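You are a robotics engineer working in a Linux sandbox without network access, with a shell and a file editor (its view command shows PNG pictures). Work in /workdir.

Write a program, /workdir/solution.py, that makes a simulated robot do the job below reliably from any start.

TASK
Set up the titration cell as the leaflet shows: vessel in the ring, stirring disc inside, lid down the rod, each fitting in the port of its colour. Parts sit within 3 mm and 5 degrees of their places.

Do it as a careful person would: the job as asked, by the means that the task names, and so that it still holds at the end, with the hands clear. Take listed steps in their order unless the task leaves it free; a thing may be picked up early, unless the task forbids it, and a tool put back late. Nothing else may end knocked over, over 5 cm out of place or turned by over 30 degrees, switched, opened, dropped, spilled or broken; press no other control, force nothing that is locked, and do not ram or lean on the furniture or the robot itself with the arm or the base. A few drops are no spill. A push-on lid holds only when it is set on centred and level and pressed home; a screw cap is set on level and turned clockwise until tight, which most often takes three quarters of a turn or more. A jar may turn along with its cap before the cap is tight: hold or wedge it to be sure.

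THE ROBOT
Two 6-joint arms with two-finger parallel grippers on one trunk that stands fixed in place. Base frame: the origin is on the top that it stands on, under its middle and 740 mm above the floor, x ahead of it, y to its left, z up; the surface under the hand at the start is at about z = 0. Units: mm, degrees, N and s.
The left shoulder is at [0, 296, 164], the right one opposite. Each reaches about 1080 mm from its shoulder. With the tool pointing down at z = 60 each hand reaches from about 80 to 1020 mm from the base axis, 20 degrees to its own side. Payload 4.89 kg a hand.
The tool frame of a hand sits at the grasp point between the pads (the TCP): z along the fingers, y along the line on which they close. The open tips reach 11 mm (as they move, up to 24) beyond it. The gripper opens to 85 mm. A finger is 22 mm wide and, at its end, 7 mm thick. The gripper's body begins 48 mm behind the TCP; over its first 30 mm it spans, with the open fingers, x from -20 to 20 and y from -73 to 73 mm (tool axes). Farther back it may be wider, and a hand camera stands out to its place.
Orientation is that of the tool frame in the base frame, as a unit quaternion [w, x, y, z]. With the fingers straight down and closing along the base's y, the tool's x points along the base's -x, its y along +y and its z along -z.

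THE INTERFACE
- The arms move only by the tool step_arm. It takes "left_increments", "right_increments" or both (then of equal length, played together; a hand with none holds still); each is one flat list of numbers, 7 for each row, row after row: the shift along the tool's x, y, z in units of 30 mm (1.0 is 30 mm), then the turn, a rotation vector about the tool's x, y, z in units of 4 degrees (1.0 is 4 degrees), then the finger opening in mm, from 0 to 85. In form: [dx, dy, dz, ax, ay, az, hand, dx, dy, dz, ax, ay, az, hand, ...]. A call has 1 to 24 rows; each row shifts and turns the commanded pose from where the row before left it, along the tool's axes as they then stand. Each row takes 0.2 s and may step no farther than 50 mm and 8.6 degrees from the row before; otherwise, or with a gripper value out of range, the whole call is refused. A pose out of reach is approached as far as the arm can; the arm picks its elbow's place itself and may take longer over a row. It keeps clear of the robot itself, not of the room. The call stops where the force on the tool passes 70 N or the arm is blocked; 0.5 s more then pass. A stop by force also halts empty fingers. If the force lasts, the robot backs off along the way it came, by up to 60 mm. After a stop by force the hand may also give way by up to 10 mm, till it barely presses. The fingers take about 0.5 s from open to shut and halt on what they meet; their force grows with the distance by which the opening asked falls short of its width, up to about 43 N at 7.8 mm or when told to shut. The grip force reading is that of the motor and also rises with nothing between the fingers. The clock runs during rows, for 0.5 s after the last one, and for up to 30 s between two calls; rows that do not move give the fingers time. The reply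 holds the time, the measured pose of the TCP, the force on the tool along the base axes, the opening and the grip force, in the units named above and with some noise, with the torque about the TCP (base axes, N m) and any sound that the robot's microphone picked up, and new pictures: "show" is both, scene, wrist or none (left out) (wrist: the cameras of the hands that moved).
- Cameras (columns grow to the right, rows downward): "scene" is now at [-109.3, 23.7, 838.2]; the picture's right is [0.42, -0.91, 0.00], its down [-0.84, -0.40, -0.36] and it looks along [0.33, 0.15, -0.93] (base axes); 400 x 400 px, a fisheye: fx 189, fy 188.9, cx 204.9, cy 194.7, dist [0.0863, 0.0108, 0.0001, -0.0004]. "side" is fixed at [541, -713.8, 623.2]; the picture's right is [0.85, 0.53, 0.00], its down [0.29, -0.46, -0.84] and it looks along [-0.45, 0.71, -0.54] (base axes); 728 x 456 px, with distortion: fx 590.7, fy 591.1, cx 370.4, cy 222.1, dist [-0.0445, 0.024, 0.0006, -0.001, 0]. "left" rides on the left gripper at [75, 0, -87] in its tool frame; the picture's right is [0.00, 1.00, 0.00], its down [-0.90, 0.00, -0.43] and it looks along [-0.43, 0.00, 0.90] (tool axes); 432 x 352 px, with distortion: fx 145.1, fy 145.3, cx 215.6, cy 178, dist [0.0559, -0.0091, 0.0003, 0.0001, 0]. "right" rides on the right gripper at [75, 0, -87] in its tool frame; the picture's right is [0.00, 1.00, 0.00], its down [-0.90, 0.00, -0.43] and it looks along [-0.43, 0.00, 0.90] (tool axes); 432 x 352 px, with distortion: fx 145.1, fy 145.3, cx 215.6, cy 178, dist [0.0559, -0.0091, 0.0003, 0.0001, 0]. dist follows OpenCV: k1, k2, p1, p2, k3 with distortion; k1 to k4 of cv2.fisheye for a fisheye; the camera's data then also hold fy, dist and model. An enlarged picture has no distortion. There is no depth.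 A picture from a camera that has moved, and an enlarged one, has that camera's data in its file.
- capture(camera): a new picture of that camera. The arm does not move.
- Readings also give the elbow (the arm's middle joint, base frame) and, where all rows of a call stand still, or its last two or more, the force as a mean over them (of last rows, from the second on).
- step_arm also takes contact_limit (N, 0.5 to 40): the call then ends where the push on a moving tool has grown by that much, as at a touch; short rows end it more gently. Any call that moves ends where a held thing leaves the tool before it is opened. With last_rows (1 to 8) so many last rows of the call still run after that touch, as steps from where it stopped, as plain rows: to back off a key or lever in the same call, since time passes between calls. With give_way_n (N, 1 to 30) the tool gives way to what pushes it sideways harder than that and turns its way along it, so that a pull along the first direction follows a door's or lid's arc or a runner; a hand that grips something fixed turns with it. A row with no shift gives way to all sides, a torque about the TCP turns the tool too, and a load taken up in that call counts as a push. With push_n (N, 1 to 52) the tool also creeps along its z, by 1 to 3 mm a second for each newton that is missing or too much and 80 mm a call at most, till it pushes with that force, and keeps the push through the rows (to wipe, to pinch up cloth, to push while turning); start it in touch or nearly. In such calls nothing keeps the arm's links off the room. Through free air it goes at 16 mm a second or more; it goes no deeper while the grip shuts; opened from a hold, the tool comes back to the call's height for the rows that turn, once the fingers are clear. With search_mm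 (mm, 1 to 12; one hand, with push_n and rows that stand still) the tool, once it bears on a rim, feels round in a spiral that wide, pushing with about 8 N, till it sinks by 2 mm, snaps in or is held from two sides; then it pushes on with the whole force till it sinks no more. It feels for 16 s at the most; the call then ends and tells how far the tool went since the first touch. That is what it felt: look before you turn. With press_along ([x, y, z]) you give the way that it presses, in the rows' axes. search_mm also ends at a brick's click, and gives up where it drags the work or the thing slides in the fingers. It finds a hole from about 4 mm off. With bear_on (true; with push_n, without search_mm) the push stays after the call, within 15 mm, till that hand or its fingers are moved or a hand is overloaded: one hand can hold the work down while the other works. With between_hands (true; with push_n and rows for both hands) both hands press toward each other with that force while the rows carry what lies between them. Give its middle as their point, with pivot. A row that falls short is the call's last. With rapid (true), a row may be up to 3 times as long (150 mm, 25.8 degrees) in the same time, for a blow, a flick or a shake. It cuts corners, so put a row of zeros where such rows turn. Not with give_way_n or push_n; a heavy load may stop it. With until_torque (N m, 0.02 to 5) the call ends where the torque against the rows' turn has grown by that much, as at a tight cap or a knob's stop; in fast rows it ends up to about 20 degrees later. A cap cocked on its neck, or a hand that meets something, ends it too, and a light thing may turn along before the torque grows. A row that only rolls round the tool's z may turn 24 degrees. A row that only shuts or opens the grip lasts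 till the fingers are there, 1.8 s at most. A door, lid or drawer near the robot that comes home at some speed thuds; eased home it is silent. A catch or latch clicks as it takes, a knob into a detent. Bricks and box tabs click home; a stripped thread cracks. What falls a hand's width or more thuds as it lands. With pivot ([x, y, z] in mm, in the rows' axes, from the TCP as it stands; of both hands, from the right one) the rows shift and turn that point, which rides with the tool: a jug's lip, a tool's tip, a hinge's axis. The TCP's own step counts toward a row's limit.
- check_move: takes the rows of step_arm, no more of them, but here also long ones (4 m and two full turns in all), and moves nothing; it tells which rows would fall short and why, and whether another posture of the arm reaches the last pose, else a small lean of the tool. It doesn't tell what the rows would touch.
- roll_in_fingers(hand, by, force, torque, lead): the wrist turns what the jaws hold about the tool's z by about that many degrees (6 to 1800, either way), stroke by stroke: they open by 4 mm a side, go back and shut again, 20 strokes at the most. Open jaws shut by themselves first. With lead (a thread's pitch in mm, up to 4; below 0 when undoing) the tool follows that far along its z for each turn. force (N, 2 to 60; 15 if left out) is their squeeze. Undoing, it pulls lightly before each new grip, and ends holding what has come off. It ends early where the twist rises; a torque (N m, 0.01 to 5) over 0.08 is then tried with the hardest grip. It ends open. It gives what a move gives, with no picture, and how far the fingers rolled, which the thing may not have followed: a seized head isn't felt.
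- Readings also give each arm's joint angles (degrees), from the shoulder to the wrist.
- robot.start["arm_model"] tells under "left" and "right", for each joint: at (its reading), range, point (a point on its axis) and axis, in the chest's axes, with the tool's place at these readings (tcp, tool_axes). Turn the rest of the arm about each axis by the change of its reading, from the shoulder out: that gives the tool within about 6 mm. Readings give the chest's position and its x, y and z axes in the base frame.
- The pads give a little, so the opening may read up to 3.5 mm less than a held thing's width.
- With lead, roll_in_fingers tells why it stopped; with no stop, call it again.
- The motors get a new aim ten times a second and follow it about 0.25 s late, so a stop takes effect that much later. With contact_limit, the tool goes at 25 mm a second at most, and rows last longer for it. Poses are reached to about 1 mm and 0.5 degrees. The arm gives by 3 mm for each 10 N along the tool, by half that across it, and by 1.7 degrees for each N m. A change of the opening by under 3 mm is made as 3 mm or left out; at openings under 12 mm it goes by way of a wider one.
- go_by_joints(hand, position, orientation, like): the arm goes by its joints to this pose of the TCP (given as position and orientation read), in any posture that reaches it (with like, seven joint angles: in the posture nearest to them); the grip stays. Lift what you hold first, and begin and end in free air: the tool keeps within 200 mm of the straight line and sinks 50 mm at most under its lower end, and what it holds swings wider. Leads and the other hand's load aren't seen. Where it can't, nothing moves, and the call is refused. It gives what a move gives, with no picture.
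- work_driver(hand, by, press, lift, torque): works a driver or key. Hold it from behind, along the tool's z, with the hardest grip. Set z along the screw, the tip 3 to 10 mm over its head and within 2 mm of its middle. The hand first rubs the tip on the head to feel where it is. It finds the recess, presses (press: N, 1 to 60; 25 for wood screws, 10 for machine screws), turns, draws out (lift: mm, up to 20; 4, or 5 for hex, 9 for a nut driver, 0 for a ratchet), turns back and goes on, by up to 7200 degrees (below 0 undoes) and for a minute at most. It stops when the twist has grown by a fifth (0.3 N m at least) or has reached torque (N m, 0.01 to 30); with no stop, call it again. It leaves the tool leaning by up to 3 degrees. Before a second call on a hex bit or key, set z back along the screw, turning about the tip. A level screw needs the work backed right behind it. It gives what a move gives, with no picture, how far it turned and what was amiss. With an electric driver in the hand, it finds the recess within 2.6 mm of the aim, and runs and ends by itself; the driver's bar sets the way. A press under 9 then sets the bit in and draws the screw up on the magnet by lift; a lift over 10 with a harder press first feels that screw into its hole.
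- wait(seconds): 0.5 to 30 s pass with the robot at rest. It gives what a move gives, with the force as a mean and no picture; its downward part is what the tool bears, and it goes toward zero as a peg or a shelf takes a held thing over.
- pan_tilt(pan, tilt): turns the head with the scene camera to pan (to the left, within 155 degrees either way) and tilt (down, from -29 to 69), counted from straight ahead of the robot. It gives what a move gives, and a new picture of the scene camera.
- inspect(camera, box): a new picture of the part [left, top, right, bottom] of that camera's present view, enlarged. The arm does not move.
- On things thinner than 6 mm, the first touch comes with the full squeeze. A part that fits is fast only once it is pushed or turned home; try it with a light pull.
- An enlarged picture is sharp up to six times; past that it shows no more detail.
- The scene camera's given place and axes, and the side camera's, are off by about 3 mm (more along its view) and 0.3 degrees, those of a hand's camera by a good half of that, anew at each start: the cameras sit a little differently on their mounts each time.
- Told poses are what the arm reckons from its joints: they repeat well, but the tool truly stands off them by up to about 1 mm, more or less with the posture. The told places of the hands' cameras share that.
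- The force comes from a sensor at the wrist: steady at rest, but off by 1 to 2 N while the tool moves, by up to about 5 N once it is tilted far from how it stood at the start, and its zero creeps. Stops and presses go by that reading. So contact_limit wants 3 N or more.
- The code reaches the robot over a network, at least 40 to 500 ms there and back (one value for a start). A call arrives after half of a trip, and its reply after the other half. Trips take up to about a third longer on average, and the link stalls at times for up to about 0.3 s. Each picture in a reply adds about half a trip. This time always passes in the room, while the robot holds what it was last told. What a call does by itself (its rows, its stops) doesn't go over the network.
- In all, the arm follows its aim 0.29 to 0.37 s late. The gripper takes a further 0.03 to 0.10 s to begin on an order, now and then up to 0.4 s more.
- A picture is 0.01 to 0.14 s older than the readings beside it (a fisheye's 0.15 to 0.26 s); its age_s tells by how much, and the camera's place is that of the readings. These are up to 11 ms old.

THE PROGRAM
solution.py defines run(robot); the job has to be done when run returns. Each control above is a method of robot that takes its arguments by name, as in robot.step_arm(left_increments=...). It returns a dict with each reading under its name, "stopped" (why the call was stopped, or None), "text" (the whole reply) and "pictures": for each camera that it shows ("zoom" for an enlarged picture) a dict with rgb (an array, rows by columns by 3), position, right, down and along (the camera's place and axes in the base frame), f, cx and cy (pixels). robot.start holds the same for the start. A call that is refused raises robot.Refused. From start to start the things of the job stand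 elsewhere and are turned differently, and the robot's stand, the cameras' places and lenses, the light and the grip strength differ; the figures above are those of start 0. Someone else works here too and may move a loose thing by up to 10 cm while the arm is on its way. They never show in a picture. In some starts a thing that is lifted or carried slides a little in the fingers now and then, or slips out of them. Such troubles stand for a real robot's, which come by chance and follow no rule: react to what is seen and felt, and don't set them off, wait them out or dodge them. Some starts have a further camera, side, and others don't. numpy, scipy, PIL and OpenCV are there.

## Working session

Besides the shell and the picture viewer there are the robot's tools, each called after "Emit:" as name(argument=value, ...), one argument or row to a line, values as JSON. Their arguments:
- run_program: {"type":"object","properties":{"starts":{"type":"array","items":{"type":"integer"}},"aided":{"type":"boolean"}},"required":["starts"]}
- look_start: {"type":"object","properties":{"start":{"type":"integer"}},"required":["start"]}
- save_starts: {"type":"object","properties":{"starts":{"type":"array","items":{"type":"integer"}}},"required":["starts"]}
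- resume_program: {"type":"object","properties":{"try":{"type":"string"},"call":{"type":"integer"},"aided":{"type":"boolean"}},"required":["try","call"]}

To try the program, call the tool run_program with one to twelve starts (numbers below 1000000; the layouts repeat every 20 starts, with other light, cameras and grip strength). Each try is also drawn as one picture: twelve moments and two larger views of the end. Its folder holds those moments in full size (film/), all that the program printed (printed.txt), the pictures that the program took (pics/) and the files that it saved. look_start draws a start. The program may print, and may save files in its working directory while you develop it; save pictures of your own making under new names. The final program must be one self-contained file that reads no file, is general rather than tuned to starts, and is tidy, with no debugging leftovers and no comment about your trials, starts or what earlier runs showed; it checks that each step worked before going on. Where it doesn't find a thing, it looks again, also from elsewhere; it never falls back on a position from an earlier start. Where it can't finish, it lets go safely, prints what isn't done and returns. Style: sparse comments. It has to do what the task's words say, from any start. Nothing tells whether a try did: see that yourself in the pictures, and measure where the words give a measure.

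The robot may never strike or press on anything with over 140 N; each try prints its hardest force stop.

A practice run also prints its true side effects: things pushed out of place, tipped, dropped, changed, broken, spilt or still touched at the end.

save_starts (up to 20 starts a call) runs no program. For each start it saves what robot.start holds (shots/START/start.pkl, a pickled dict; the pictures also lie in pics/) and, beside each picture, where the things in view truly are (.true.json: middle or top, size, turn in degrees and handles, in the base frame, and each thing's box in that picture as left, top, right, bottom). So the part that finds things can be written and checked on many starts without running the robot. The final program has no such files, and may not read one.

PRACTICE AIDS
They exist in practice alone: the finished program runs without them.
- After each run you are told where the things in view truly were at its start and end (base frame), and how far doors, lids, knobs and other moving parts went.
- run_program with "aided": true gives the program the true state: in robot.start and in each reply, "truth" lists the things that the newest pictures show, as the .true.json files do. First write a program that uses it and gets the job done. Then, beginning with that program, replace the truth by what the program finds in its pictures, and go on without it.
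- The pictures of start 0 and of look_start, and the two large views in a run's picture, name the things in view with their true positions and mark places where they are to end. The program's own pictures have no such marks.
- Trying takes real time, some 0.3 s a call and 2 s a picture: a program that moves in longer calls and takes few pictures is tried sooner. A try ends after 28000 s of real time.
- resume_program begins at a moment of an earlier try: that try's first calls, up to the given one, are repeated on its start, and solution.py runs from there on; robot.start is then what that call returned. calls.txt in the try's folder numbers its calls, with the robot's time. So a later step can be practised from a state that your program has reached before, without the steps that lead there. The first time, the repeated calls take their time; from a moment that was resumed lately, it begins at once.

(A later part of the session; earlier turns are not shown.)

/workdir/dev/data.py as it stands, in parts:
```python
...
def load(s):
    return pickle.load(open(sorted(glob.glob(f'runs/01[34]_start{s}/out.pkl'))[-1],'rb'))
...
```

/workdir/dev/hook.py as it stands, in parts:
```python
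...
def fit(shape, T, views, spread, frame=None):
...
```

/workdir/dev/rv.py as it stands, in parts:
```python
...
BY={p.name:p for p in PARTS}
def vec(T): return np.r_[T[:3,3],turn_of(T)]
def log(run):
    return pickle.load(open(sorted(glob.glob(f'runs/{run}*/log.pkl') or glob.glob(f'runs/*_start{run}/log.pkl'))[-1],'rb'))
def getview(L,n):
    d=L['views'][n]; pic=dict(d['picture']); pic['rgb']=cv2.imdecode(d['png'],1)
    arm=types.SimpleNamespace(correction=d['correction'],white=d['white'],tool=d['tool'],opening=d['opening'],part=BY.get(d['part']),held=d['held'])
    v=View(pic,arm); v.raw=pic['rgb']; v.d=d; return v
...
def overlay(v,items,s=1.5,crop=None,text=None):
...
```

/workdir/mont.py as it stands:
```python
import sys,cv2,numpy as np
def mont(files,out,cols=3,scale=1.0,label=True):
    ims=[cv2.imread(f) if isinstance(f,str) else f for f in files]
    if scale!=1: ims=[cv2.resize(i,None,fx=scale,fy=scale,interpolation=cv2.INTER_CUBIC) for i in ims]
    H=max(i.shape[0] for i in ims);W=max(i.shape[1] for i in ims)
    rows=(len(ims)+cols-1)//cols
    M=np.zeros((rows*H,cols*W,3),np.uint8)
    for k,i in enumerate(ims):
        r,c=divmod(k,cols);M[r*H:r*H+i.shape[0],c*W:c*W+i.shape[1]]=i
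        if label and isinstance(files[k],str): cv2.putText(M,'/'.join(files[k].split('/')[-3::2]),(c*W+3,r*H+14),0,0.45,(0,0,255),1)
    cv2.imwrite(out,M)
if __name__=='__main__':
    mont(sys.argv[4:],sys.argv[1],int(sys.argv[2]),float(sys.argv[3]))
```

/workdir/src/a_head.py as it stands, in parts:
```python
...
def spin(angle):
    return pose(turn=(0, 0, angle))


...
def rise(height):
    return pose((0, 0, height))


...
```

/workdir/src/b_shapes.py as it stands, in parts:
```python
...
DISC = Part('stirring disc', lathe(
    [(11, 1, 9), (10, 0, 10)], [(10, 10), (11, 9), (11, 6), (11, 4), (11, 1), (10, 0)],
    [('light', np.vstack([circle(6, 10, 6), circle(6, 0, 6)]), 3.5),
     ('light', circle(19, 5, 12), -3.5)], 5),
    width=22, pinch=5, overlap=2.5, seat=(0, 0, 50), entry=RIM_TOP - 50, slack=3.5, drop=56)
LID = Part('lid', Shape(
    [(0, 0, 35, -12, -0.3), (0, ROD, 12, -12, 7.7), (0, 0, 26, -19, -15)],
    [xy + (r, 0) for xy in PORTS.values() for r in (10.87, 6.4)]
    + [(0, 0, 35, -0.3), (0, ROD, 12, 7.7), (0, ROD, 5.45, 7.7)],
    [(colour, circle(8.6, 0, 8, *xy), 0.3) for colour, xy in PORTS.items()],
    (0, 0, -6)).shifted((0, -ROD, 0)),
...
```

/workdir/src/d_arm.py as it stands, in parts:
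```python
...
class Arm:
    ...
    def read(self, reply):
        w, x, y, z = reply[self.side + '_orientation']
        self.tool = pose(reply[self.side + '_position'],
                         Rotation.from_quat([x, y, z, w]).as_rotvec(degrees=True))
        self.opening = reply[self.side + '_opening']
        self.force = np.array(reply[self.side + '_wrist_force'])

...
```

```bash
cd /workdir && cat src/e_job.py
```

```text
# --------------------------------------------------------------------- job

SEEN = 0.4          # the grade from which a fit counts as a sighting
STANDOFF = 45
TOUCH = 5
LEANS = (0, 10, -10, 20, -20, 30, -30, 40, -40, 45, -45)


def resting_poses(part, fallen):
    """The ways a part may stand, or else lie, as poses about the origin."""
    if part is LID:
        return [rise(20 if fallen else 26) @ spin(a) @ pose((0, ROD, 0)) for a in range(0, 360, 15)]
    lying = [spin(a) @ rise(part.width / 2 + 2) @ pitch(90) @ rise(-part.shape.middle[2])
             for a in range(0, 360, 20)]
    if part is DISC:
        return [rise(6)] + lying[:9:2]
    if fallen:
        return lying
    return [rise(RACK_TOP if part in FITTINGS else 6)]


def in_rack(part, T):
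    return part in FITTINGS and tilt_of(T) < 20


def visible_shape(part, T):
    return part.socketed if in_rack(part, T) else part.shape


def spread_of(part, T):
    """How far a rough sighting may be off."""
    if in_rack(part, T):
        return 3, 3, 1, 1, 1, 0
    return (3, 3, 3, 12, 12, 12) if part is DISC else (4, 4, 4, 8, 8, 6)


def settled(part, T):
    """T without what the fit cannot tell: a slight tilt, and a round part's turn."""
    middle, axis = apply(T, part.shape.middle), T[:3, 2]
    if part is DISC and axis[2] < 0:
        axis = -axis
    tilt = angle_between(UP, axis)
    if tilt < (12 if part is DISC else 4):
        tilt = 0
    heading = heading_of(T) if part is LID else 0
    return pose(middle, unit(np.cross(UP, axis)) * tilt) @ spin(heading) @ pose(-part.shape.middle)


class Job:
    """Keeps what is known of the scene: the cell's pose, and sightings of the loose parts."""

    def __init__(self, robot):
        self.left, self.right = Arm(robot, 'left'), Arm(robot, 'right')
        self.active, self.calibrated = None, []
        self.cell, self.seated = None, []
        self.sightings, self.blocked = {}, []
        self.ceiling = ROD_TOP + 15

    # ------------------------------------------------------------ moving

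    def above(self, arm, T):
        """T, raised until hand and load pass over everything on the table."""
        return rise(max(0, self.ceiling - arm.lowest(T))) @ T

    def travel(self, arm, goal):
        lifted = self.above(arm, arm.aim)
        if lifted[2, 3] > arm.aim[2, 3] + 2:
            arm.go(lifted, 25)
        arm.go(self.above(arm, goal))

    def park(self, arm):
        self.travel(arm, pose((300, 520 * arm.sign, 400)) @ DOWN)

    def use(self, arm):
        """Gives the table to this arm, and calibrates its camera the first time."""
        if self.active is not arm:
            self.park(self.right if arm is self.left else self.left)
            self.active = arm
        if arm not in self.calibrated:
            self.travel(arm, pose((330, 130 * arm.sign, 330)) @ DOWN)
            table = np.median(arm.picture(circle(240, 0, 12, 290, 130 * arm.sign))['rgb'], (0, 1))
            arm.white = (table / table.mean()).astype(np.float32)
            self.calibrate(arm)
            self.calibrated.append(arm)
        return arm

    # ------------------------------------------------------------ seeing

    def survey(self, arm, lanes, x=330):
        views = []
        for y in lanes:
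            self.travel(arm, pose((x, y * arm.sign, 330)) @ DOWN)
            views.append(View(arm.picture(circle(240, 0, 12, x - 40, y * arm.sign)), arm))
        return views

    def look(self, arm, shape, T, roll=0, back=0, aside=60):
        """Two close views of a thing, from either side."""
        over = arm.upright(apply(T, shape.middle), roll)
        views = []
        for side in (aside, -aside):
            self.travel(arm, arm.off_foot(over @ pose((-back, side, 0))))
            views.append(arm.view(shape, T))
        return views

    def cell_shape(self, painted=False):
        """What shows best of the cell: the stand, or once it is on, the lid."""
        shapes = [part.shape.shifted(part.seat[:3, 3]) for part in self.seated if part is not DISC]
        shapes = shapes[1:] if LID in self.seated else [STAND] + shapes
        return Shape(sum((s.walls for s in shapes), []), sum((s.rings for s in shapes), []),
                     shapes[0].paint if painted else [], shapes[0].middle)

    def cell_sightings(self, arm):
        shape = self.cell_shape(painted=True)
        rests = [spin(a) for a in range(0, 360, 20)]
        for x, lanes in ((330, (140, 0, -140)), (420, (250, 120, -10, -140))):
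            views = self.survey(arm, lanes, x)
            found = []
            for T in candidates(shape, rests, views, lambda places: 1, keep=4):
                seen = showing(views, apply(T, shape.middle))
                T = fit(shape, T, seen, (3, 3, 2, 0, 0, 8))[0]
                found.append(fit(shape, best_heading(shape, T, seen), seen, (1, 1, 2, 0, 0, 3)))
            if found:
                T = max(found, key=lambda f: f[1])[0]
                yield pose((*T[:2, 3], 0)) @ spin(heading_of(T))

    def cell_guesses(self, arm):
        if self.cell is not None:
            yield self.cell
        yield from self.cell_sightings(arm)
        raise Trouble('the stand is not to be found')

    def find_cell(self, arm, roll=0, back=55, aside=60, hiders=()):
        shape = self.cell_shape().behind(hiders)
        for guess in self.cell_guesses(arm):
            views = self.look(arm, shape, guess, roll, back, aside)
            T, value = fit(shape, guess, views, (3, 3, 0, 0, 0, 3))
            if min(grade(shape, T, [view]) for view in views) > 0.8 * SEEN and value > SEEN:
                self.cell = T
                return views

    def calibrate(self, arm):
        """Finds how the camera sits on the hand, from views all round the cell."""
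        shape = self.cell_shape()
        for guess in self.cell_guesses(arm):
            views = []
            for roll, height in ((-135, 200), (-45, 250), (45, 200), (135, 250)):
                self.travel(arm, arm.upright(guess[:3, 3] + height * UP, roll))
                views.append(arm.view(shape, guess))
            fits = [fit(shape, guess, [view], (5, 5, 4, 0, 0, 3))[0] for view in views]
            place = np.mean([T[:3, 3] for T in fits], 0) * (1, 1, 0)
            turn = np.median([heading_of(inv(guess) @ T) for T in fits])
            shift = np.mean([(place - T[:3, 3]) @ view.camera[:3, :3]
                             for T, view in zip(fits, views)], 0)
            for view in views:
                view.camera = view.camera @ pose(shift)
            T = refine(shape, pose(place) @ spin(heading_of(guess) + turn), views, pose(place),
                       (3, 3, 0, 0, 0, 3), mount=(2, 2, 2, 0.3, 0.3, 0.3))
            if min(grade(shape, T, [view]) for view in views) > SEEN:
                self.cell, arm.correction = T, inv(views[0].told) @ views[0].camera
                return

    def scan(self, part, views, fallen):
        """The likeliest poses of a loose part in the views of a survey."""
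        def allowed(places):
            return norm(places[:, :2] - self.cell[:2, 3], axis=1) > 50

        rests = resting_poses(part, fallen)
        shape = visible_shape(part, rests[0])
        found = [fit(shape, T, showing(views, apply(T, shape.middle)), spread_of(part, T))
                 for T in candidates(shape, rests, views, allowed)]
        poses = []
        for T, value in sorted(found, key=lambda f: -f[1]):
            if value > 0.1 and all(norm(apply(T, shape.middle) - apply(U, shape.middle)) > 15
                                   for U in poses):
                poses.append(T)
        return poses[:2]

    def part_guesses(self, part):
        """Where to look for a part and with which arm: where last seen, then ever wider."""
        arms = (self.right, self.left) if part in FITTINGS else (self.left, self.right)
        for T in self.sightings.get(part, []):
            near = T[1, 3] * arms[0].sign > -200
            yield self.use(arms[0] if near else arms[1]), T
        fellows = [p for p in PARTS if p not in self.seated and (p in FITTINGS) == (part in FITTINGS)]
        for arm, x, lanes in ((arms[0], 330, (-10, 130, 270, 410)),
                              (arms[0], 420, (480, 340, 200, 60, -80, -220)),
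                              (arms[1], 330, (-10, 130, 270, 410))):
            views = self.survey(self.use(arm), lanes, x)
            for fellow in fellows:
                self.sightings[fellow] = self.scan(fellow, views, fallen=False)
            fellows = [part]
            for T in self.sightings[part]:
                yield arm, T
            for T in self.scan(part, views, fallen=True):
                yield arm, T
        raise Trouble('it is not to be found')

    def locate(self, part):
        for arm, guess in self.part_guesses(part):
            shape = visible_shape(part, guess)
            views = self.look(arm, shape, guess)
            guesses = [guess]
            if part is DISC:
                guesses += [pose(apply(guess, shape.middle)) @ spin(a) @ pitch(tilt) @ rise(-5)
                            for tilt, step in ((0, 360), (35, 60), (90, 90))
                            for a in range(0, 360 if tilt < 90 else 180, step)]
            T, value = best_fit(shape, guesses, views, spread_of(part, guess))
            if value > (0.6 if part is DISC else SEEN):
                self.sightings[part] = [settled(part, T)]
                return arm, views

    def sight_load(self, arm):
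        """Measures how the part sits in the fingers, in case it has slid."""
        part = arm.part
        T = arm.tool @ arm.held
        views = [arm.view(part.shaded, T)]
        frame = arm.tool @ pose(apply(arm.held, part.pinch * UP))
        kept, value = fit(part.shaded, T, views, (0.4, 0, 0.4, 0, 0.3, 0), frame)
        slid, better = fit(part.shaded, T, views, (4, 0, 6, 0, 8, 0), frame)
        if better > max(value + 0.12, SEEN):
            arm.held = inv(arm.tool) @ slid

    # ---------------------------------------------------------- planning

    def obstacles(self, near, without):
        clouds = [apply(self.cell, np.vstack([STAND_BASE, STAND.skin]))] + self.blocked
        for part in PARTS:
            if part in self.seated and part not in without:
                clouds.append(apply(self.cell @ part.seat, part.shape.skin))
            elif part not in without:
                clouds += [apply(T, part.shape.skin) for T in self.sightings.get(part, [])[:1]]
        points = np.vstack(clouds)
        return points[norm(points - near, axis=1) < 200]

    def strain(self, arm, tool):
        """A cost for an awkward posture; infinite for one that the arm cannot take."""
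        roll, tilt = abs(arm.roll_at(tool)), angle_between(tool[:3, 2], -UP)
        wrist_height = apply(tool, (0, 0, -242))[2]
        cramp = np.interp(wrist_height, (272, 317, 442), (252, 228, 195)) - norm(arm.wrist_offset(tool))
        if roll > ROLL_LIMIT or tilt > 52 or cramp > 25:
            return np.inf
        return roll / 100 + tilt / 40 + max(0, cramp + 5) / 4

    def seat_pose(self, part, held, turn):
        """The tool's pose with the part at its seat, or as near as the finger tips allow."""
        tool = self.cell @ part.seat @ rise(part.drop) @ spin(turn) @ inv(held)
        floor = LID_TOP + 1 if part in FITTINGS else 0
        return rise(max(0, floor - lowest_of_hand(tool, part.width))) @ tool

    def seat_turns(self, arm, part, held):
        """The turns about the seat's axis that leave the hand room, best first."""
        points = self.obstacles(apply(self.cell, part.seat[:3, 3]), [part, VESSEL, LID])
        options = []
        for turn in [0] if part is LID else range(0, 360, 15):
            tool = self.seat_pose(part, held, turn)
            room = min(clearance(rise(up) @ tool, part.width + part.slack, points) for up in (0, 20))
            cost = self.strain(arm, tool) + max(0, 8 - room)
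            if room > 0.5 and np.isfinite(cost):
                options.append((cost, turn))
        return [turn for _, turn in sorted(options)]

    def plan_grasp(self, arm, part):
        T = self.sightings[part][0]
        skin = apply(T, part.shape.skin)
        points = np.vstack([self.obstacles(T[:3, 3], [part]), skin])
        floor = RACK_TOP if in_rack(part, T) else max(skin[:, 2].min(), 0)
        if part is LID:
            turns = {side + off: abs(off) / 10 + (side == 90)
                     for side in (90, 270) for off in (0, 15, -15, 30, -30)}
        else:
            turns = dict.fromkeys(range(0, 360, 15), 0)
        options = []
        for turn, cost_of_turn in turns.items():
            for lean in LEANS + ((60, -60, 90, -90) if part is DISC else ()):
                tool = T @ part.hold(turn, lean)
                low = min(lowest_of_hand(tool, opening) for opening in (part.width, part.gape))
                tool = rise(max(0, floor + 2 - low)) @ tool
                tool = tool @ pose((0, (inv(tool) @ T)[1, 3], 0))
                bite = part.bite(inv(tool) @ T)
                cost = self.strain(arm, tool) + cost_of_turn + 0.8 * max(0, 7 - bite)
                if bite < 3 or np.isinf(cost):
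                    continue
                room = min(clearance(tool @ rise(-back), part.gape, points) for back in (0, 20, 40))
                if room > 1:
                    options.append((cost + max(0, 7 - room) + min(abs(lean), 45) / 8, tool))
        for _, tool in sorted(options, key=lambda option: option[0])[:40]:
            if part is DISC or self.seat_turns(arm, part, inv(tool) @ T):
                if arm.reaches(self.above(arm, tool @ rise(-STANDOFF)), tool @ rise(-STANDOFF), tool):
                    return tool
        raise Trouble('there is no way to take hold of it')

    # ---------------------------------------------------------- handling

    def pick(self, part):
        arm, views = self.locate(part)
        T = self.sightings[part][0]
        tool = self.plan_grasp(arm, part)
        shape, held = visible_shape(part, T), inv(tool) @ T
        arm.grip = part.gape
        self.travel(arm, tool @ rise(-STANDOFF))
        if arm.go(tool @ rise(-STANDOFF), touch=TOUCH):
            raise Trouble('something is in the way to it')
        view = arm.view(shape, T)
        if fit(shape, T, [view], (1.5, 1.5, 1, 2, 2, 1))[1] < 0.8 * SEEN:
            raise Trouble('it has been moved')
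        T = fit(shape, T, views + [view], (1, 1, 1, 0, 0, 1))[0]
        T = settled(part, T) if part is LID else pose(
            apply(T, shape.middle) - apply(self.sightings[part][0], shape.middle)) @ self.sightings[part][0]
        self.sightings[part] = [T]
        if arm.go(T @ inv(held), 4, TOUCH):
            arm.go(arm.tool @ rise(-1.5), touch=TOUCH)
            held = inv(arm.aim) @ T
            if part.bite(held) < 3:
                tip = finger_reach(part.gape)
                self.blocked.append(apply(arm.tool, [(0, y * (part.gape / 2 + 4), tip) for y in (-1, 1)]))
                arm.go(arm.aim @ rise(-STANDOFF), 10)
                raise Trouble('a finger met something')
        arm.take(part, held)
        arm.go(rise(part.entry + 8 if in_rack(part, T) else 25) @ arm.aim, 10)
        return arm

    def lower(self, arm, part, goal):
        """Lowers the part onto its seat; tells how far it stayed above it."""
        if arm.go(rise(-2) @ goal, 2, TOUCH) and part is PLUG:
            arm.press(25)
        return arm.tool[2, 3] - goal[2, 3]

    def insert(self, arm, part):
        self.travel(arm, arm.upright(arm.aim[:3, 3], np.clip(arm.roll_at(arm.aim), -150, 150)))
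        self.sight_load(arm)
        turns = self.seat_turns(arm, part, arm.held)
        roll = arm.roll_at(self.seat_pose(part, arm.held, turns[0])) if turns else 0
        views = self.find_cell(arm, np.clip(roll, -135, 135))
        for turn in self.seat_turns(arm, part, arm.held):
            goal = self.seat_pose(part, arm.held, turn)
            if arm.reaches(self.above(arm, goal), goal):
                break
        else:
            raise Trouble('there is no way to bring it to its seat')
        hover = rise(part.entry - part.drop + 7)
        self.travel(arm, hover @ goal)
        if arm.go(hover @ goal, 5, TOUCH):
            raise Trouble('something is in the way to its seat')
        self.sight_load(arm)
        shape = self.cell_shape()
        view = arm.view(shape, self.cell)
        if fit(shape, self.cell, [view], (1.5, 1.5, 0, 0, 0, 1))[1] < 0.7 * SEEN:
            raise Trouble('the stand has been moved')
        self.cell = fit(shape, self.cell, [view], (0.6, 0.6, 0, 0, 0, 0.3))[0]
        goal = self.seat_pose(part, arm.held, turn)
        arm.go(hover @ goal, 2, TOUCH)
        near_enough = {DISC: 10, PLUG: 7}.get(part, 3.5)
        if self.lower(arm, part, goal) > near_enough:
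            if part is DISC:
                raise Trouble('the fingers met the vessel')
            arm.press(8, search=4)
            goal[:2, 3] = arm.tool[:2, 3]
            if self.lower(arm, part, goal) > near_enough:
                raise Trouble('it does not go into its seat')
        self.ceiling = max(self.ceiling, part.seat[2, 3] + part.top + 15)
        arm.release(part.width + part.slack)
        if part is DISC:
            arm.set_grip(15)
        arm.go(arm.aim @ rise(-35), 8)

    def press_home(self, arm, part, force):
        """Presses on the top of a fitting with the shut fingers."""
        top = apply(self.cell @ part.seat, part.top * UP)
        tool = arm.upright(top + finger_reach(0) * UP, np.clip(arm.roll_at(arm.aim), -150, 150))
        self.travel(arm, tool)
        arm.set_grip(0)
        arm.go(rise(-2) @ tool, 4, TOUCH)
        arm.go(rise(-20) @ arm.aim, 1, force)
        arm.go(rise(30) @ arm.aim, 10)
        arm.set_grip(60)

    def offset_from_seat(self, arm, part):
        """Where the part is seen, relative to its seat; None if it is not seen there."""
        own = part.shape.shifted(part.seat[:3, 3])
        back, aside = (75, 22) if part is DISC else (55, 60)
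        views = self.find_cell(arm, np.clip(arm.roll_at(arm.aim), -120, 120), back, aside, own.walls)
        others = [] if part is DISC else self.cell_shape().shifted(-part.seat[:3, 3]).walls
        shape = (part.socketed if part in FITTINGS else part.shape).behind(others)
        seat = self.cell @ part.seat
        T, value = fit(shape, seat, views, (4, 4, 1, 0, 0, 0) if part is DISC else (2, 2, 4, 2, 2, 2))
        return inv(seat) @ T if value > 0.7 * SEEN else None

    def install(self, part):
        arm = self.active if self.active.part else self.pick(part)
        self.insert(arm, part)
        if part is PLUG:
            self.press_home(arm, part, 38)
        offset = self.offset_from_seat(arm, part)
        if offset is None:
            raise Trouble('it is not seen in its seat')
        self.seated.append(part)

    def assemble(self):
        for arm in (self.left, self.right):
            arm.go(rise(max(0, 330 - arm.aim[2, 3])) @ arm.aim)
        self.use(self.left)
        for part in PARTS:
            for _ in range(4):
                try:
                    self.install(part)
                    break
                except Trouble as trouble:
                    print(f'{part.name}: {trouble}')
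            else:
                return

    def withdraw(self):
        for arm in (self.left, self.right):
            self.park(arm)


def run(robot):
    job = Job(robot)
    try:
        job.assemble()
    except (Trouble, robot.Refused) as trouble:
        print(trouble)
    job.withdraw()
    missing = [part.name for part in PARTS if part not in job.seated]
    print('Not done: ' + ', '.join(missing) if missing else 'The cell is set up.')
```

```bash
cd /workdir && cat dev/hook.py dev/rv.py dev/x1.py
```

```text
# ---- development logging (not part of the final program)
import pickle as _pickle, sys as _sys, time as _time, traceback as _tb
np.set_printoptions(precision=1, suppress=True, linewidth=170)
_LOG = {'views': [], 'fits': []}
_STATE = {'truth': {}, 'time': 0, 'n': 0, 'calls': 0}
def _vec(T): return np.r_[T[:3, 3], turn_of(T)]
def _say(*a): print(f"[{_STATE['calls']:3d} {_STATE['time']:5.0f}]", *a)
_view_init = View.__init__
def _init(self, picture, arm):
    _view_init(self, picture, arm)
    self.raw = picture['rgb']; self.n = len(_LOG['views'])
    _LOG['views'].append(dict(picture={k: v for k, v in picture.items() if k != 'rgb'}, png=cv2.imencode('.png', picture['rgb'])[1],
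        correction=arm.correction, white=arm.white, tool=arm.tool, opening=arm.opening, part=arm.part and arm.part.name, held=arm.held,
        side=arm.side, caller=[f.name for f in _tb.extract_stack()[-6:-1]], call=_STATE['calls']))
View.__init__ = _init
_fit = fit
def fit(shape, T, views, spread, frame=None):
    F, g = _fit(shape, T, views, spread, frame)
    who = _sys._getframe(1)
    while who.f_code.co_name.startswith('<') or who.f_code.co_name == 'best_fit': who = who.f_back
    name = who.f_code.co_name
    _LOG['fits'].append(dict(who=name, shape=(shape.walls, shape.rings, shape.paint, shape.middle, shape.hiders), T0=T, T=F, g=g, spread=spread, frame=frame,
        views=[v.n for v in views], cameras=[v.camera for v in views], load=[bool(v.load and v.load[0] is shape) for v in views]))
    d = inv(frame) @ F @ inv(T) @ frame if frame is not None else None
    if name not in ('scan', 'cell_sightings', 'calibrate') and not (name == 'locate' and shape is DISC.shape):
        _say(f"  fit#{len(_LOG['fits'])-1} {name} v{[v.n for v in views]} g{g:.2f}", 'at', F[:3, 3], f'tilt {tilt_of(F):.1f} hd {heading_of(F):.1f}', 'moved',
             _vec(d) if d is not None else apply(F, shape.middle) - apply(T, shape.middle))
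    return F, g
def _wrap(cls, name, show):
    old = getattr(cls, name)
    def new(self, *a, **k):
        t = _time.process_time()
        r = old(self, *a, **k)
        s = show(self, r, *a, **k)
        if s is not None: _say(name, s, f'({_time.process_time()-t:.1f}s)')
        return r
    setattr(cls, name, new)
_wrap(Job, 'calibrate', lambda s, r, arm: f'{arm.side} {_vec(arm.correction).round(2).tolist()} cell {_vec(s.cell)}')
_wrap(Job, 'scan', lambda s, r, part, views, fallen: f'{part.name} {fallen} ' + ' '.join(f"{T[:3,3]} g{[f['g'] for f in _LOG['fits'] if f['T'] is T][0]:.2f}" for T in r))
_wrap(Job, 'locate', lambda s, r, part: f'{part.name} {_vec(s.sightings[part][0])} g{max(f["g"] for f in _LOG["fits"] if f["views"] == [v.n for v in r[1]]):.2f} #{len(_LOG["fits"])-1}')
_wrap(Job, 'plan_grasp', lambda s, r, arm, part: f'{part.name} tool {r[:3,3]} tilt {angle_between(r[:3,2],-UP):.0f} lean {angle_between(r[:3,2],-s.sightings[part][0][:3,2]):.0f} roll {arm.roll_at(r):.0f}')
_wrap(Job, 'lower', lambda s, r, arm, part, goal: f'{part.name} left {r:.1f} xy {arm.tool[:2,3]-goal[:2,3]} F {_STATE.get(arm.side)}')
_wrap(Job, 'offset_from_seat', lambda s, r, arm, part: f'{part.name} {None if r is None else _vec(r)}')
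_wrap(Arm, 'take', lambda s, r, part, held: f'{part.name} opening {s.opening}')
_wrap(Arm, 'play', lambda s, r, rows, **k: f'{r[:110]} {k} at {s.tool[:3,3]} F {_STATE.get(s.side)}' if r else None)
_wrap(Arm, 'reaches', lambda s, r, *p: None if r else _STATE['text'][:200].replace('\n', ' '))
_wrap(Arm, '__init__', lambda s, r, *a: _STATE.setdefault('arms', []).append(s))
class _Spy:
    def __init__(self, robot): self._robot = robot; self.start = robot.start; self.Refused = robot.Refused
    def __getattr__(self, name):
        def call(**k):
            r = getattr(self._robot, name)(**k)
            _STATE['calls'] += 1; _STATE['time'] = r.get('time', _STATE['time']); _STATE['text'] = r.get('text')
            for side in ('left', 'right'):
                if side + '_wrist_force' in r: _STATE[side] = r[side + '_wrist_force']
            for line in (r.get('text') or '').split('\n'):
                if line.startswith(('sound', 'heard')): _say('SOUND', line)
            t = r.get('truth')
            if t:
                for x in (t['things'] if isinstance(t, dict) else t):
                    c = np.array(x['centre'], float); tag = 'base'
                    for arm in _STATE.get('arms', []):
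                        if arm.part and arm.part.name in x['name'] and arm.side + '_position' in r:
                            w, i, j, k_ = r[arm.side + '_orientation']
                            c = Rotation.from_quat([i, j, k_, w]).inv().apply(c - r[arm.side + '_position']); tag = 'HAND'
                        elif arm.part and arm.part.name in x['name']: tag = None
                    if tag is None: continue
                    old = _STATE['truth'].get(x['name'])
                    if old is None or old[2] != tag or norm(old[0] - c) > 1.6 or abs(old[1] - x['tilt']) > 1.5:
                        if old is not None: _say('      truth', x['name'], tag, c, x['yaw'], x['tilt'])
                        _STATE['truth'][x['name']] = (c, x['tilt'], tag)
            return r
        return call
_run = run
def run(robot):
    try: _run(_Spy(robot))
    finally:
        _pickle.dump(_LOG, open('log.pkl', 'wb'))
        print('views', len(_LOG['views']), 'cpu', round(_time.process_time()))
"""Replay helpers: rv.py RUN fit-numbers... draws overlays"""
import sys,pickle,glob,types; sys.path.insert(0,'.')
from mont import mont
import numpy as np, cv2
np.set_printoptions(precision=2, suppress=True, linewidth=170)
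exec(''.join(open(f).read() for f in sorted(glob.glob('src/*.py'))))
BY={p.name:p for p in PARTS}
def vec(T): return np.r_[T[:3,3],turn_of(T)]
def log(run):
    return pickle.load(open(sorted(glob.glob(f'runs/{run}*/log.pkl') or glob.glob(f'runs/*_start{run}/log.pkl'))[-1],'rb'))
def getview(L,n):
    d=L['views'][n]; pic=dict(d['picture']); pic['rgb']=cv2.imdecode(d['png'],1)
    arm=types.SimpleNamespace(correction=d['correction'],white=d['white'],tool=d['tool'],opening=d['opening'],part=BY.get(d['part']),held=d['held'])
    v=View(pic,arm); v.raw=pic['rgb']; v.d=d; return v
def getfit(L,k):
    f=dict(L['fits'][k]); f['shape']=Shape(*f['shape']); V=[getview(L,n) for n in f['views']]
    for v,l in zip(V,f['load']):
        if l: f['shape']=v.load[0]
    f['V']=V; return f
def overlay(v,items,s=1.5,crop=None,text=None):
    im=cv2.resize(v.raw[...,::-1],None,fx=s,fy=s,interpolation=cv2.INTER_CUBIC); U=[]
    for shape,T in items:
        P,_=v.outline(shape,T)
        for u in (v.project(P)+.5)*s-.5: cv2.circle(im,(int(round(u[0])),int(round(u[1]))),1,(255,0,255),-1); U.append(u)
    if crop and len(U):
        U=np.array(U); c=(U.min(0)+U.max(0))/2; im=cv2.getRectSubPix(im,(crop,crop),tuple(c))
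    if text: cv2.putText(im,text,(4,16),0,.55,(0,0,255),2)
    return im
if __name__=='__main__':
    ims=[]
    for a in sys.argv[1:]:
        run,ks=a.split(':'); L=log(run)
        for k in ks.split(','):
            if k[0]=='v': ims.append(overlay(getview(L,int(k[1:])),[],1.2,text=f'{run} {k}')); continue
            f=getfit(L,int(k))
            for v,n in list(zip(f['V'],f['views']))[-2:]: ims.append(overlay(v,[(f['shape'],f['T'])],1.2,text=f"{run} #{k} v{n} {f['who']} {f['g']:.2f}"))
    mont(ims,'v/a.png',min(4,len(ims)) if len(ims)!=6 else 3)

def trial(job, arm, part, goal, off, how):
    hover = rise(part.entry + 7)
    job.find_cell(arm, np.clip(arm.roll_at(goal), -135, 135))
    goal = pose(job.cell[:3,:3] @ np.array([*off, 0.])) @ job.seat_pose(part, arm.held, job.turn)
    job.travel(arm, hover @ goal); arm.go(hover @ goal, 5, TOUCH)
    c0 = job.cell.copy()
    if how == 'plain':
        arm.go(rise(-2) @ goal, 2, 15)
    elif how == 'give':
        arm.play(arm.rows(arm.aim, rise(-2) @ goal, 2), contact_limit=12, give_way_n=2); arm.aim = arm.tool
    elif how == 'push':
        arm.play(arm.rest(24), push_n=10, give_way_n=2); arm.aim = arm.tool
    r = arm.robot.capture(camera=arm.side)
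    t = [x for x in r['truth'] if part.name in x['name']][0]
    _say('TRIAL', part.name, off, how, 'left', _vec(inv(job.cell) @ arm.tool @ inv(goal) @ job.cell)[3:], arm.tool[:3,3]-goal[:3,3], 'F', arm.force, 'truth', t['centre'], t['tilt'])
    try: arm.go(hover @ arm.tool, 5)
    except Trouble as e: print(e)
    job.sight_load(arm)

def _run(robot):
    job = Job(robot)
    for arm in (job.left, job.right): arm.go(rise(max(0, 330 - arm.aim[2, 3])) @ arm.aim)
    arm = job.use(job.left)
    for part in (VESSEL, LID):
        while True:
            try:
                job.pick(part); job.travel(arm, arm.aim); break
            except Trouble as e: print(e)
        job.turn = job.seat_turns(arm, part, arm.held)[0]
        goal = job.seat_pose(part, arm.held, job.turn)
        for how in ('plain', 'give', 'push'):
            for off in ((0, 0), (1.5, 0), (0, -1.5)):
                trial(job, arm, part, goal, off, how)
        job.insert(arm, part); job.seated.append(part)
```

```bash
cd /workdir && python dev/rv.py 021:71,72 && grep -n "lid" runs/021_start2/printed.txt | head -40; ls runs/021_start2; ls runs
```

```text
4:[ 27    47] scan lid False [331.2 102.7  27.3] g0.84 [309.9 213.   32.1] g0.17 (4.8s)
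58:[163   313] locate lid [ 332.1  102.9   27.1   -0.    -0.  -115. ] g0.93 #67 (0.3s)
59:[164   313] plan_grasp lid tool [332.1 102.9  39.8] tilt 0 lean 0 roll 6 (0.3s)
62:[170   329] take lid opening 24.0 (0.0s)
63:[171   331]       truth cell lid HAND [42.6 -1.5 17.3] -114.0 0
65:[181   350] TRIAL lid (0, 0) plain left [-0.3 -0.1  0. ] [ 0.7 -1.4 -0.4] F [ 3.5 -6.1  0.4] truth [341.0, -42.0, 133.0] 0
70:[192   369] TRIAL lid (1.5, 0) plain left [-0.7  0.  -0.1] [-0.6 -1.9 -0.6] F [-1.9 -2.9  4.4] truth [341.0, -42.0, 133.0] 1
74:[203   388] TRIAL lid (0, -1.5) plain left [-0.1  0.1 -0. ] [-0.1 -0.7 -0.2] F [-0.4  0.1  1.3] truth [341.0, -42.0, 133.0] 0
78:[214   407] TRIAL lid (0, 0) give left [-0.9 -0.1 -0.4] [ 0.5 -1.7 -0.9] F [-1.3  0.7  3.6] truth [341.0, -42.0, 133.0] 1
79:[215   410]       truth cell lid HAND [44.1 -1.  17.4] 21.0 0
83:[225   425] TRIAL lid (1.5, 0) give left [-0.3  0.2 -0.1] [-0.8 -1.9 -0.5] F [-0.7 -2.4  0.3] truth [341.0, -42.0, 133.0] 0
87:[236   444] TRIAL lid (0, -1.5) give left [-0.3  0.1  0. ] [ 0.  -0.5 -0.7] F [-1.5  0.6  4.4] truth [341.0, -42.0, 133.0] 1
91:[246   462]       truth cell lid HAND [42.9 -1.3 15.5] 20.0 4
92:[247   462] TRIAL lid (0, 0) push left [-1.4  0.2 -0.7] [ 1.2 -1.9 -3.2] F [ 0.1 -0.4 10. ] truth [341.0, -42.0, 133.0] 4
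96:[259   483] TRIAL lid (1.5, 0) push left [-0.9  0.3 -0.7] [ 0.1 -2.2 -3.4] F [ 0.4 -2.2  8.4] truth [341.0, -42.0, 133.0] 5
100:[270   502] TRIAL lid (0, -1.5) push left [-0.3  0.1 -0.4] [ 0.5 -0.6 -3.6] F [1.6 2.  9.2] truth [341.0, -42.0, 133.0] 5
calls.txt
film
film.png
log.pkl
pics
printed.txt
solution.py
002_start1
003_start1
004_start2
005_start4
006_start6
007_start6
008_start6
009_start6
010_start11
011_start11
012_start18
013_start20
013_start21
013_start22
013_start23
013_start24
013_start25
013_start26
013_start27
013_start28
013_start29
014_start30
014_start31
014_start32
014_start33
014_start34
014_start35
014_start36
014_start37
014_start38
014_start39
015_start18
016_start18
017_start18
018_start18
019_start18
020_start18
021_start2
```

View /workdir/v/a.png

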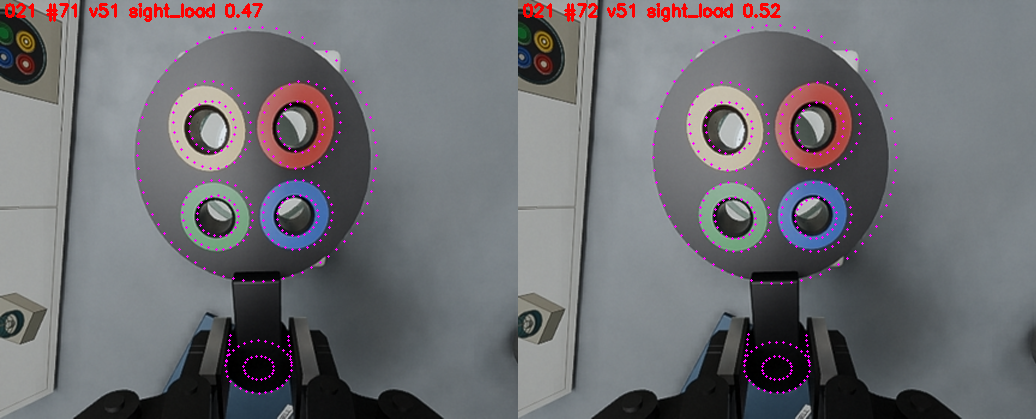

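```bash
cd /workdir && cat > dev/t7.py <<'E'
exec(open('dev/rv.py').read().split("if __name__")[0])
ims=[]
for run in ('021','020','019','018'):
    L=log(run)
    seen=set()
    for k,f0 in enumerate(L['fits']):
        if f0['who']!='sight_load' or f0['views'][0] in seen: continue
        seen.add(f0['views'][0])
        v=getview(L,f0['views'][0]); part=BY[v.d['part']]
        if part is LID and run!='021': continue
        if part not in (LID,DISC): continue
        T=v.tool@v.d['held']; across=v.d['held'][1,:3]
        frame=T@rise(part.pinch)@spin(np.degrees(np.arctan2(-across[0],across[1])))
        for sp in ([(1,0,1,0,1,2),(4,0,5,0,8,5),(4,1,5,1,8,5)] if part is LID else [(.4,0,.4,0,.3,0),(2,0,3,0,0,0),(4,0,6,0,8,0)]):
            F,g=fit(part.shaded,T,[v],sp,frame)
            print(run,k,part.name,sp,round(g,2),vec(inv(frame)@F@inv(T)@frame))
            if part is DISC and sp[0]!=4: ims.append(overlay(v,[(part.shaded,F)],2.2,crop=330,text=f'{run} {k} {g:.2f}'))
mont(ims[:12],'v/a.png',4)
E
python dev/t7.py
```

```text
021 71 lid (1, 0, 1, 0, 1, 2) 0.85 [ 2.51  0.   -0.22  0.    0.1   1.16]
021 71 lid (4, 0, 5, 0, 8, 5) 0.85 [ 2.51 -0.   -0.24  0.    0.13  1.16]
021 71 lid (4, 1, 5, 1, 8, 5) 0.86 [ 2.5   0.38 -0.26  0.04  0.16  1.47]
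021 74 lid (1, 0, 1, 0, 1, 2) 0.85 [ 2.22 -0.    0.06  0.    0.26  0.89]
021 74 lid (4, 0, 5, 0, 8, 5) 0.85 [ 2.23 -0.    0.03  0.    0.29  0.89]
021 74 lid (4, 1, 5, 1, 8, 5) 0.86 [ 2.21  0.61 -0.04  0.1   0.37  1.39]
021 77 lid (1, 0, 1, 0, 1, 2) 0.86 [ 1.99  0.   -0.02  0.01  0.33  1.3 ]
021 77 lid (4, 0, 5, 0, 8, 5) 0.86 [ 1.99  0.   -0.03  0.01  0.34  1.3 ]
021 77 lid (4, 1, 5, 1, 8, 5) 0.86 [ 1.99  0.2  -0.02  0.01  0.32  1.46]
021 80 lid (1, 0, 1, 0, 1, 2) 0.86 [ 2.   -0.   -0.08  0.    0.28  0.99]
021 80 lid (4, 0, 5, 0, 8, 5) 0.86 [ 2.01 -0.   -0.13  0.    0.32  0.99]
021 80 lid (4, 1, 5, 1, 8, 5) 0.87 [ 2.    0.52 -0.18  0.01  0.37  1.43]
021 83 lid (1, 0, 1, 0, 1, 2) 0.85 [2.42 0.   0.16 0.   0.23 1.13]
021 83 lid (4, 0, 5, 0, 8, 5) 0.85 [2.42 0.   0.15 0.   0.24 1.13]
021 83 lid (4, 1, 5, 1, 8, 5) 0.87 [2.42 0.36 0.13 0.03 0.25 1.43]
021 86 lid (1, 0, 1, 0, 1, 2) 0.86 [ 2.23  0.   -0.23  0.    0.67  1.14]
021 86 lid (4, 0, 5, 0, 8, 5) 0.86 [ 2.24 -0.   -0.27  0.    0.7   1.13]
021 86 lid (4, 1, 5, 1, 8, 5) 0.87 [ 2.23  0.3  -0.27 -0.03  0.71  1.37]
021 89 lid (1, 0, 1, 0, 1, 2) 0.86 [ 2.22 -0.    0.5   0.01  3.23  0.8 ]
021 89 lid (4, 0, 5, 0, 8, 5) 0.86 [ 2.22 -0.    0.35  0.    3.39  0.8 ]
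021 89 lid (4, 1, 5, 1, 8, 5) 0.88 [2.2  0.49 0.28 0.11 3.44 1.2 ]
021 92 lid (1, 0, 1, 0, 1, 2) 0.86 [2.7  0.   0.42 0.   3.74 0.55]
021 92 lid (4, 0, 5, 0, 8, 5) 0.86 [ 2.7   0.    0.2  -0.    3.97  0.55]
021 92 lid (4, 1, 5, 1, 8, 5) 0.88 [2.68 0.55 0.06 0.17 4.1  0.99]
021 95 lid (1, 0, 1, 0, 1, 2) 0.85 [ 2.49 -0.    0.62  0.    4.2   0.28]
021 95 lid (4, 0, 5, 0, 8, 5) 0.85 [ 2.49 -0.    0.3   0.    4.53  0.27]
021 95 lid (4, 1, 5, 1, 8, 5) 0.88 [2.46 0.75 0.18 0.12 4.66 0.88]
021 97 lid (1, 0, 1, 0, 1, 2) 0.85 [ 2.72 -0.    0.51  0.    4.13  0.3 ]
021 97 lid (4, 0, 5, 0, 8, 5) 0.85 [ 2.72  0.    0.22 -0.    4.42  0.3 ]
021 97 lid (4, 1, 5, 1, 8, 5) 0.88 [2.7  0.69 0.07 0.11 4.57 0.86]
021 100 lid (1, 0, 1, 0, 1, 2) 0.87 [ 2.33 -0.    0.41  0.01  4.39  0.92]
021 100 lid (4, 0, 5, 0, 8, 5) 0.87 [2.32 0.   0.2  0.   4.62 0.92]
021 100 lid (4, 1, 5, 1, 8, 5) 0.87 [ 2.33 -0.03  0.2   0.17  4.62  0.9 ]
020 54 stirring disc (0.4, 0, 0.4, 0, 0.3, 0) 0.43 [-0.07  0.    0.06 -0.   -0.06  0.  ]
020 54 stirring disc (2, 0, 3, 0, 0, 0) 0.43 [-0.16  0.    0.18 -0.   -0.   -0.  ]
020 54 stirring disc (4, 0, 6, 0, 8, 0) 0.59 [  1.35   0.    -0.79  -0.   -28.97   0.  ]
020 57 stirring disc (0.4, 0, 0.4, 0, 0.3, 0) 0.5 [-0.44  0.   -0.29  0.   -0.1  -0.  ]
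020 57 stirring disc (2, 0, 3, 0, 0, 0) 0.48 [-0.41  0.    1.13 -0.   -0.   -0.  ]
020 57 stirring disc (4, 0, 6, 0, 8, 0) 0.49 [  0.14   0.     1.89  -0.   -10.27   0.  ]
019 54 stirring disc (0.4, 0, 0.4, 0, 0.3, 0) 0.42 [-0.22  0.    0.06 -0.   -0.03 -0.  ]
019 54 stirring disc (2, 0, 3, 0, 0, 0) 0.42 [-0.35  0.    0.23 -0.   -0.   -0.  ]
019 54 stirring disc (4, 0, 6, 0, 8, 0) 0.55 [  1.25   0.    -0.75  -0.   -29.41   0.  ]
019 57 stirring disc (0.4, 0, 0.4, 0, 0.3, 0) 0.41 [-0.73 -0.   -0.26 -0.   -0.01  0.  ]
019 57 stirring disc (2, 0, 3, 0, 0, 0) 0.43 [-1.21  0.    0.39 -0.    0.   -0.  ]
019 57 stirring disc (4, 0, 6, 0, 8, 0) 0.59 [  0.92   0.    -1.65   0.   -29.53   0.  ]
```

View /workdir/v/a.png

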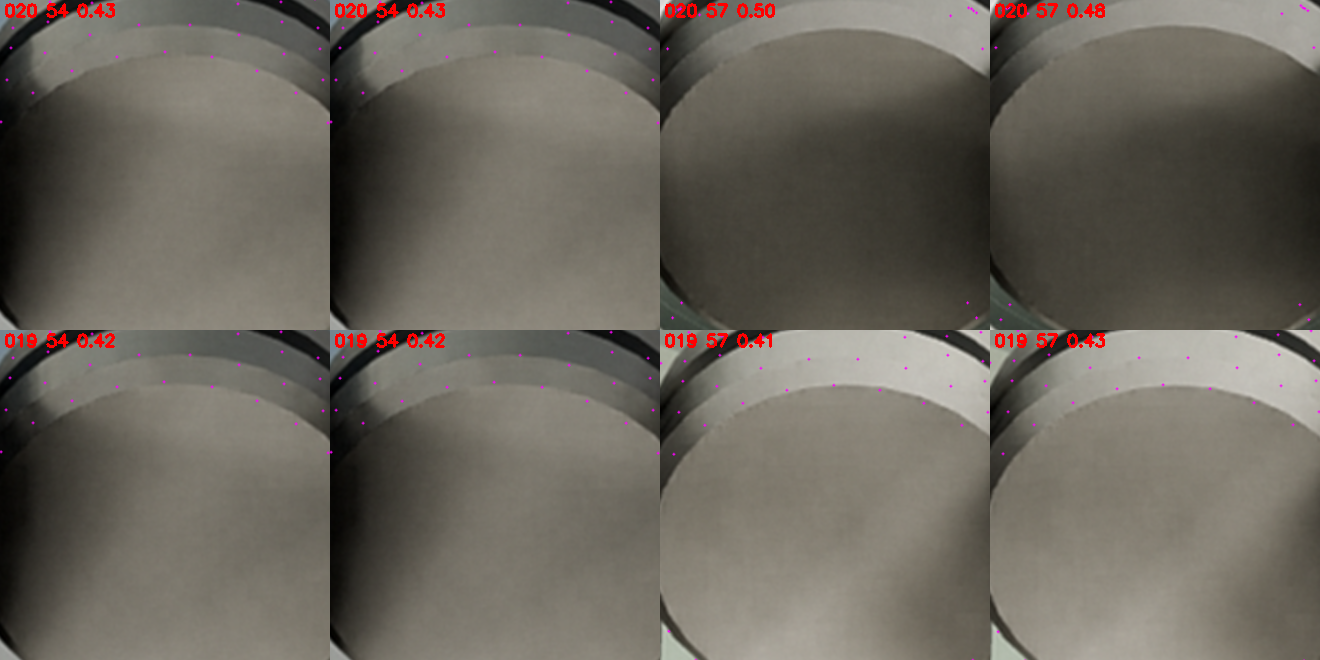

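```bash
cd /workdir && python - <<'E'
import json,glob
for f in glob.glob('shots/2/*/*.true.json')+glob.glob('shots/2/*.true.json'):
    d=json.load(open(f)); d=d['things'] if isinstance(d,dict) else d
    for x in d:
        if 'lid' in x['name']: print(f,x)
E
sed -n 52,64p runs/021_start2/printed.txt; sed -n 160,172p runs/021_start2/calls.txt | cut -c1-250; python dev/rv.py 021:67,69
```

```text
shots/2/pics/000_side.true.json {'name': 'cell lid', 'centre': [293.0, 121.0, 22.0], 'size': [70.0, 113.0, 27.0], 'yaw': -115.0, 'tilt': 0, 'foot_top_z': [8.0, 35.0], 'box': [374, 191, 414, 215]}
shots/2/pics/000_scene.true.json {'name': 'cell lid', 'centre': [293.0, 121.0, 22.0], 'size': [70.0, 113.0, 27.0], 'yaw': -115.0, 'tilt': 0, 'foot_top_z': [8.0, 35.0], 'box': [173, 167, 190, 190]}
shots/2/pics/000_right.true.json {'name': 'cell lid', 'centre': [293.0, 121.0, 22.0], 'size': [70.0, 113.0, 27.0], 'yaw': -115.0, 'tilt': 0, 'foot_top_z': [8.0, 35.0]}
shots/2/pics/000_left.true.json {'name': 'cell lid', 'centre': [293.0, 121.0, 22.0], 'size': [70.0, 113.0, 27.0], 'yaw': -115.0, 'tilt': 0, 'foot_top_z': [8.0, 35.0], 'box': [265, -1, 286, 25]}
[153   297]   fit#64 sight_load v[44] g0.70 at [346.7 -62.2  68. ] tilt 0.8 hd -40.9 moved [ 0.8  0.   1.2  0.  -0.7  0. ]
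[154   297]   fit#65 insert v[45] g0.89 at [346.7 -62.3   0. ] tilt 0.0 hd 19.2 moved [ 0.2 -0.3  0. ]
[154   297]   fit#66 insert v[45] g0.89 at [346.7 -62.3   0. ] tilt 0.0 hd 19.2 moved [ 0.2 -0.3  0. ]
[156   303] lower vessel left -0.4 xy [0.1 0.1] F [-0.7, -0.3, 1.8] (0.0s)
[157   305]       truth titration vessel base [347. -63.  86.] -154.0 0
[163   313]   fit#67 locate v[46, 47] g0.93 at [332.1 102.9  27. ] tilt 0.2 hd -115.0 moved [ 0.9  0.1 -0.1]
[163   313] locate lid [ 332.1  102.9   27.1   -0.    -0.  -115. ] g0.93 #67 (0.3s)
[164   313] plan_grasp lid tool [332.1 102.9  39.8] tilt 0 lean 0 roll 6 (0.3s)
[167   322]   fit#68 pick v[48] g0.90 at [332.1 102.8  27.1] tilt 0.3 hd -115.0 moved [-0.  -0.   0.1]
[167   322]   fit#69 pick v[46, 47, 48] g0.92 at [332.1 102.9  27.1] tilt 0.0 hd -115.0 moved [-0. -0. -0.]
[170   329] take lid opening 24.0 (0.0s)
[171   331]       truth cell lid HAND [42.6 -1.5 17.3] -114.0 0
[177   341]   fit#70 find_cell v[49, 50] g0.69 at [346.3 -62.    0. ] tilt 0.0 hd 19.1 moved [-0.5  0.2  0. ]
160 311.2 s step_arm
161 311.5 s inspect
162 313.4 s step_arm
163 313.7 s inspect
164 314.7 s check_move
165 316.4 s step_arm
166 322.1 s step_arm
167 322.4 s inspect
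168 326.3 s step_arm
169 327.9 s step_arm
170 329.4 s step_arm
171 331.1 s step_arm
172 333.4 s step_arm
```

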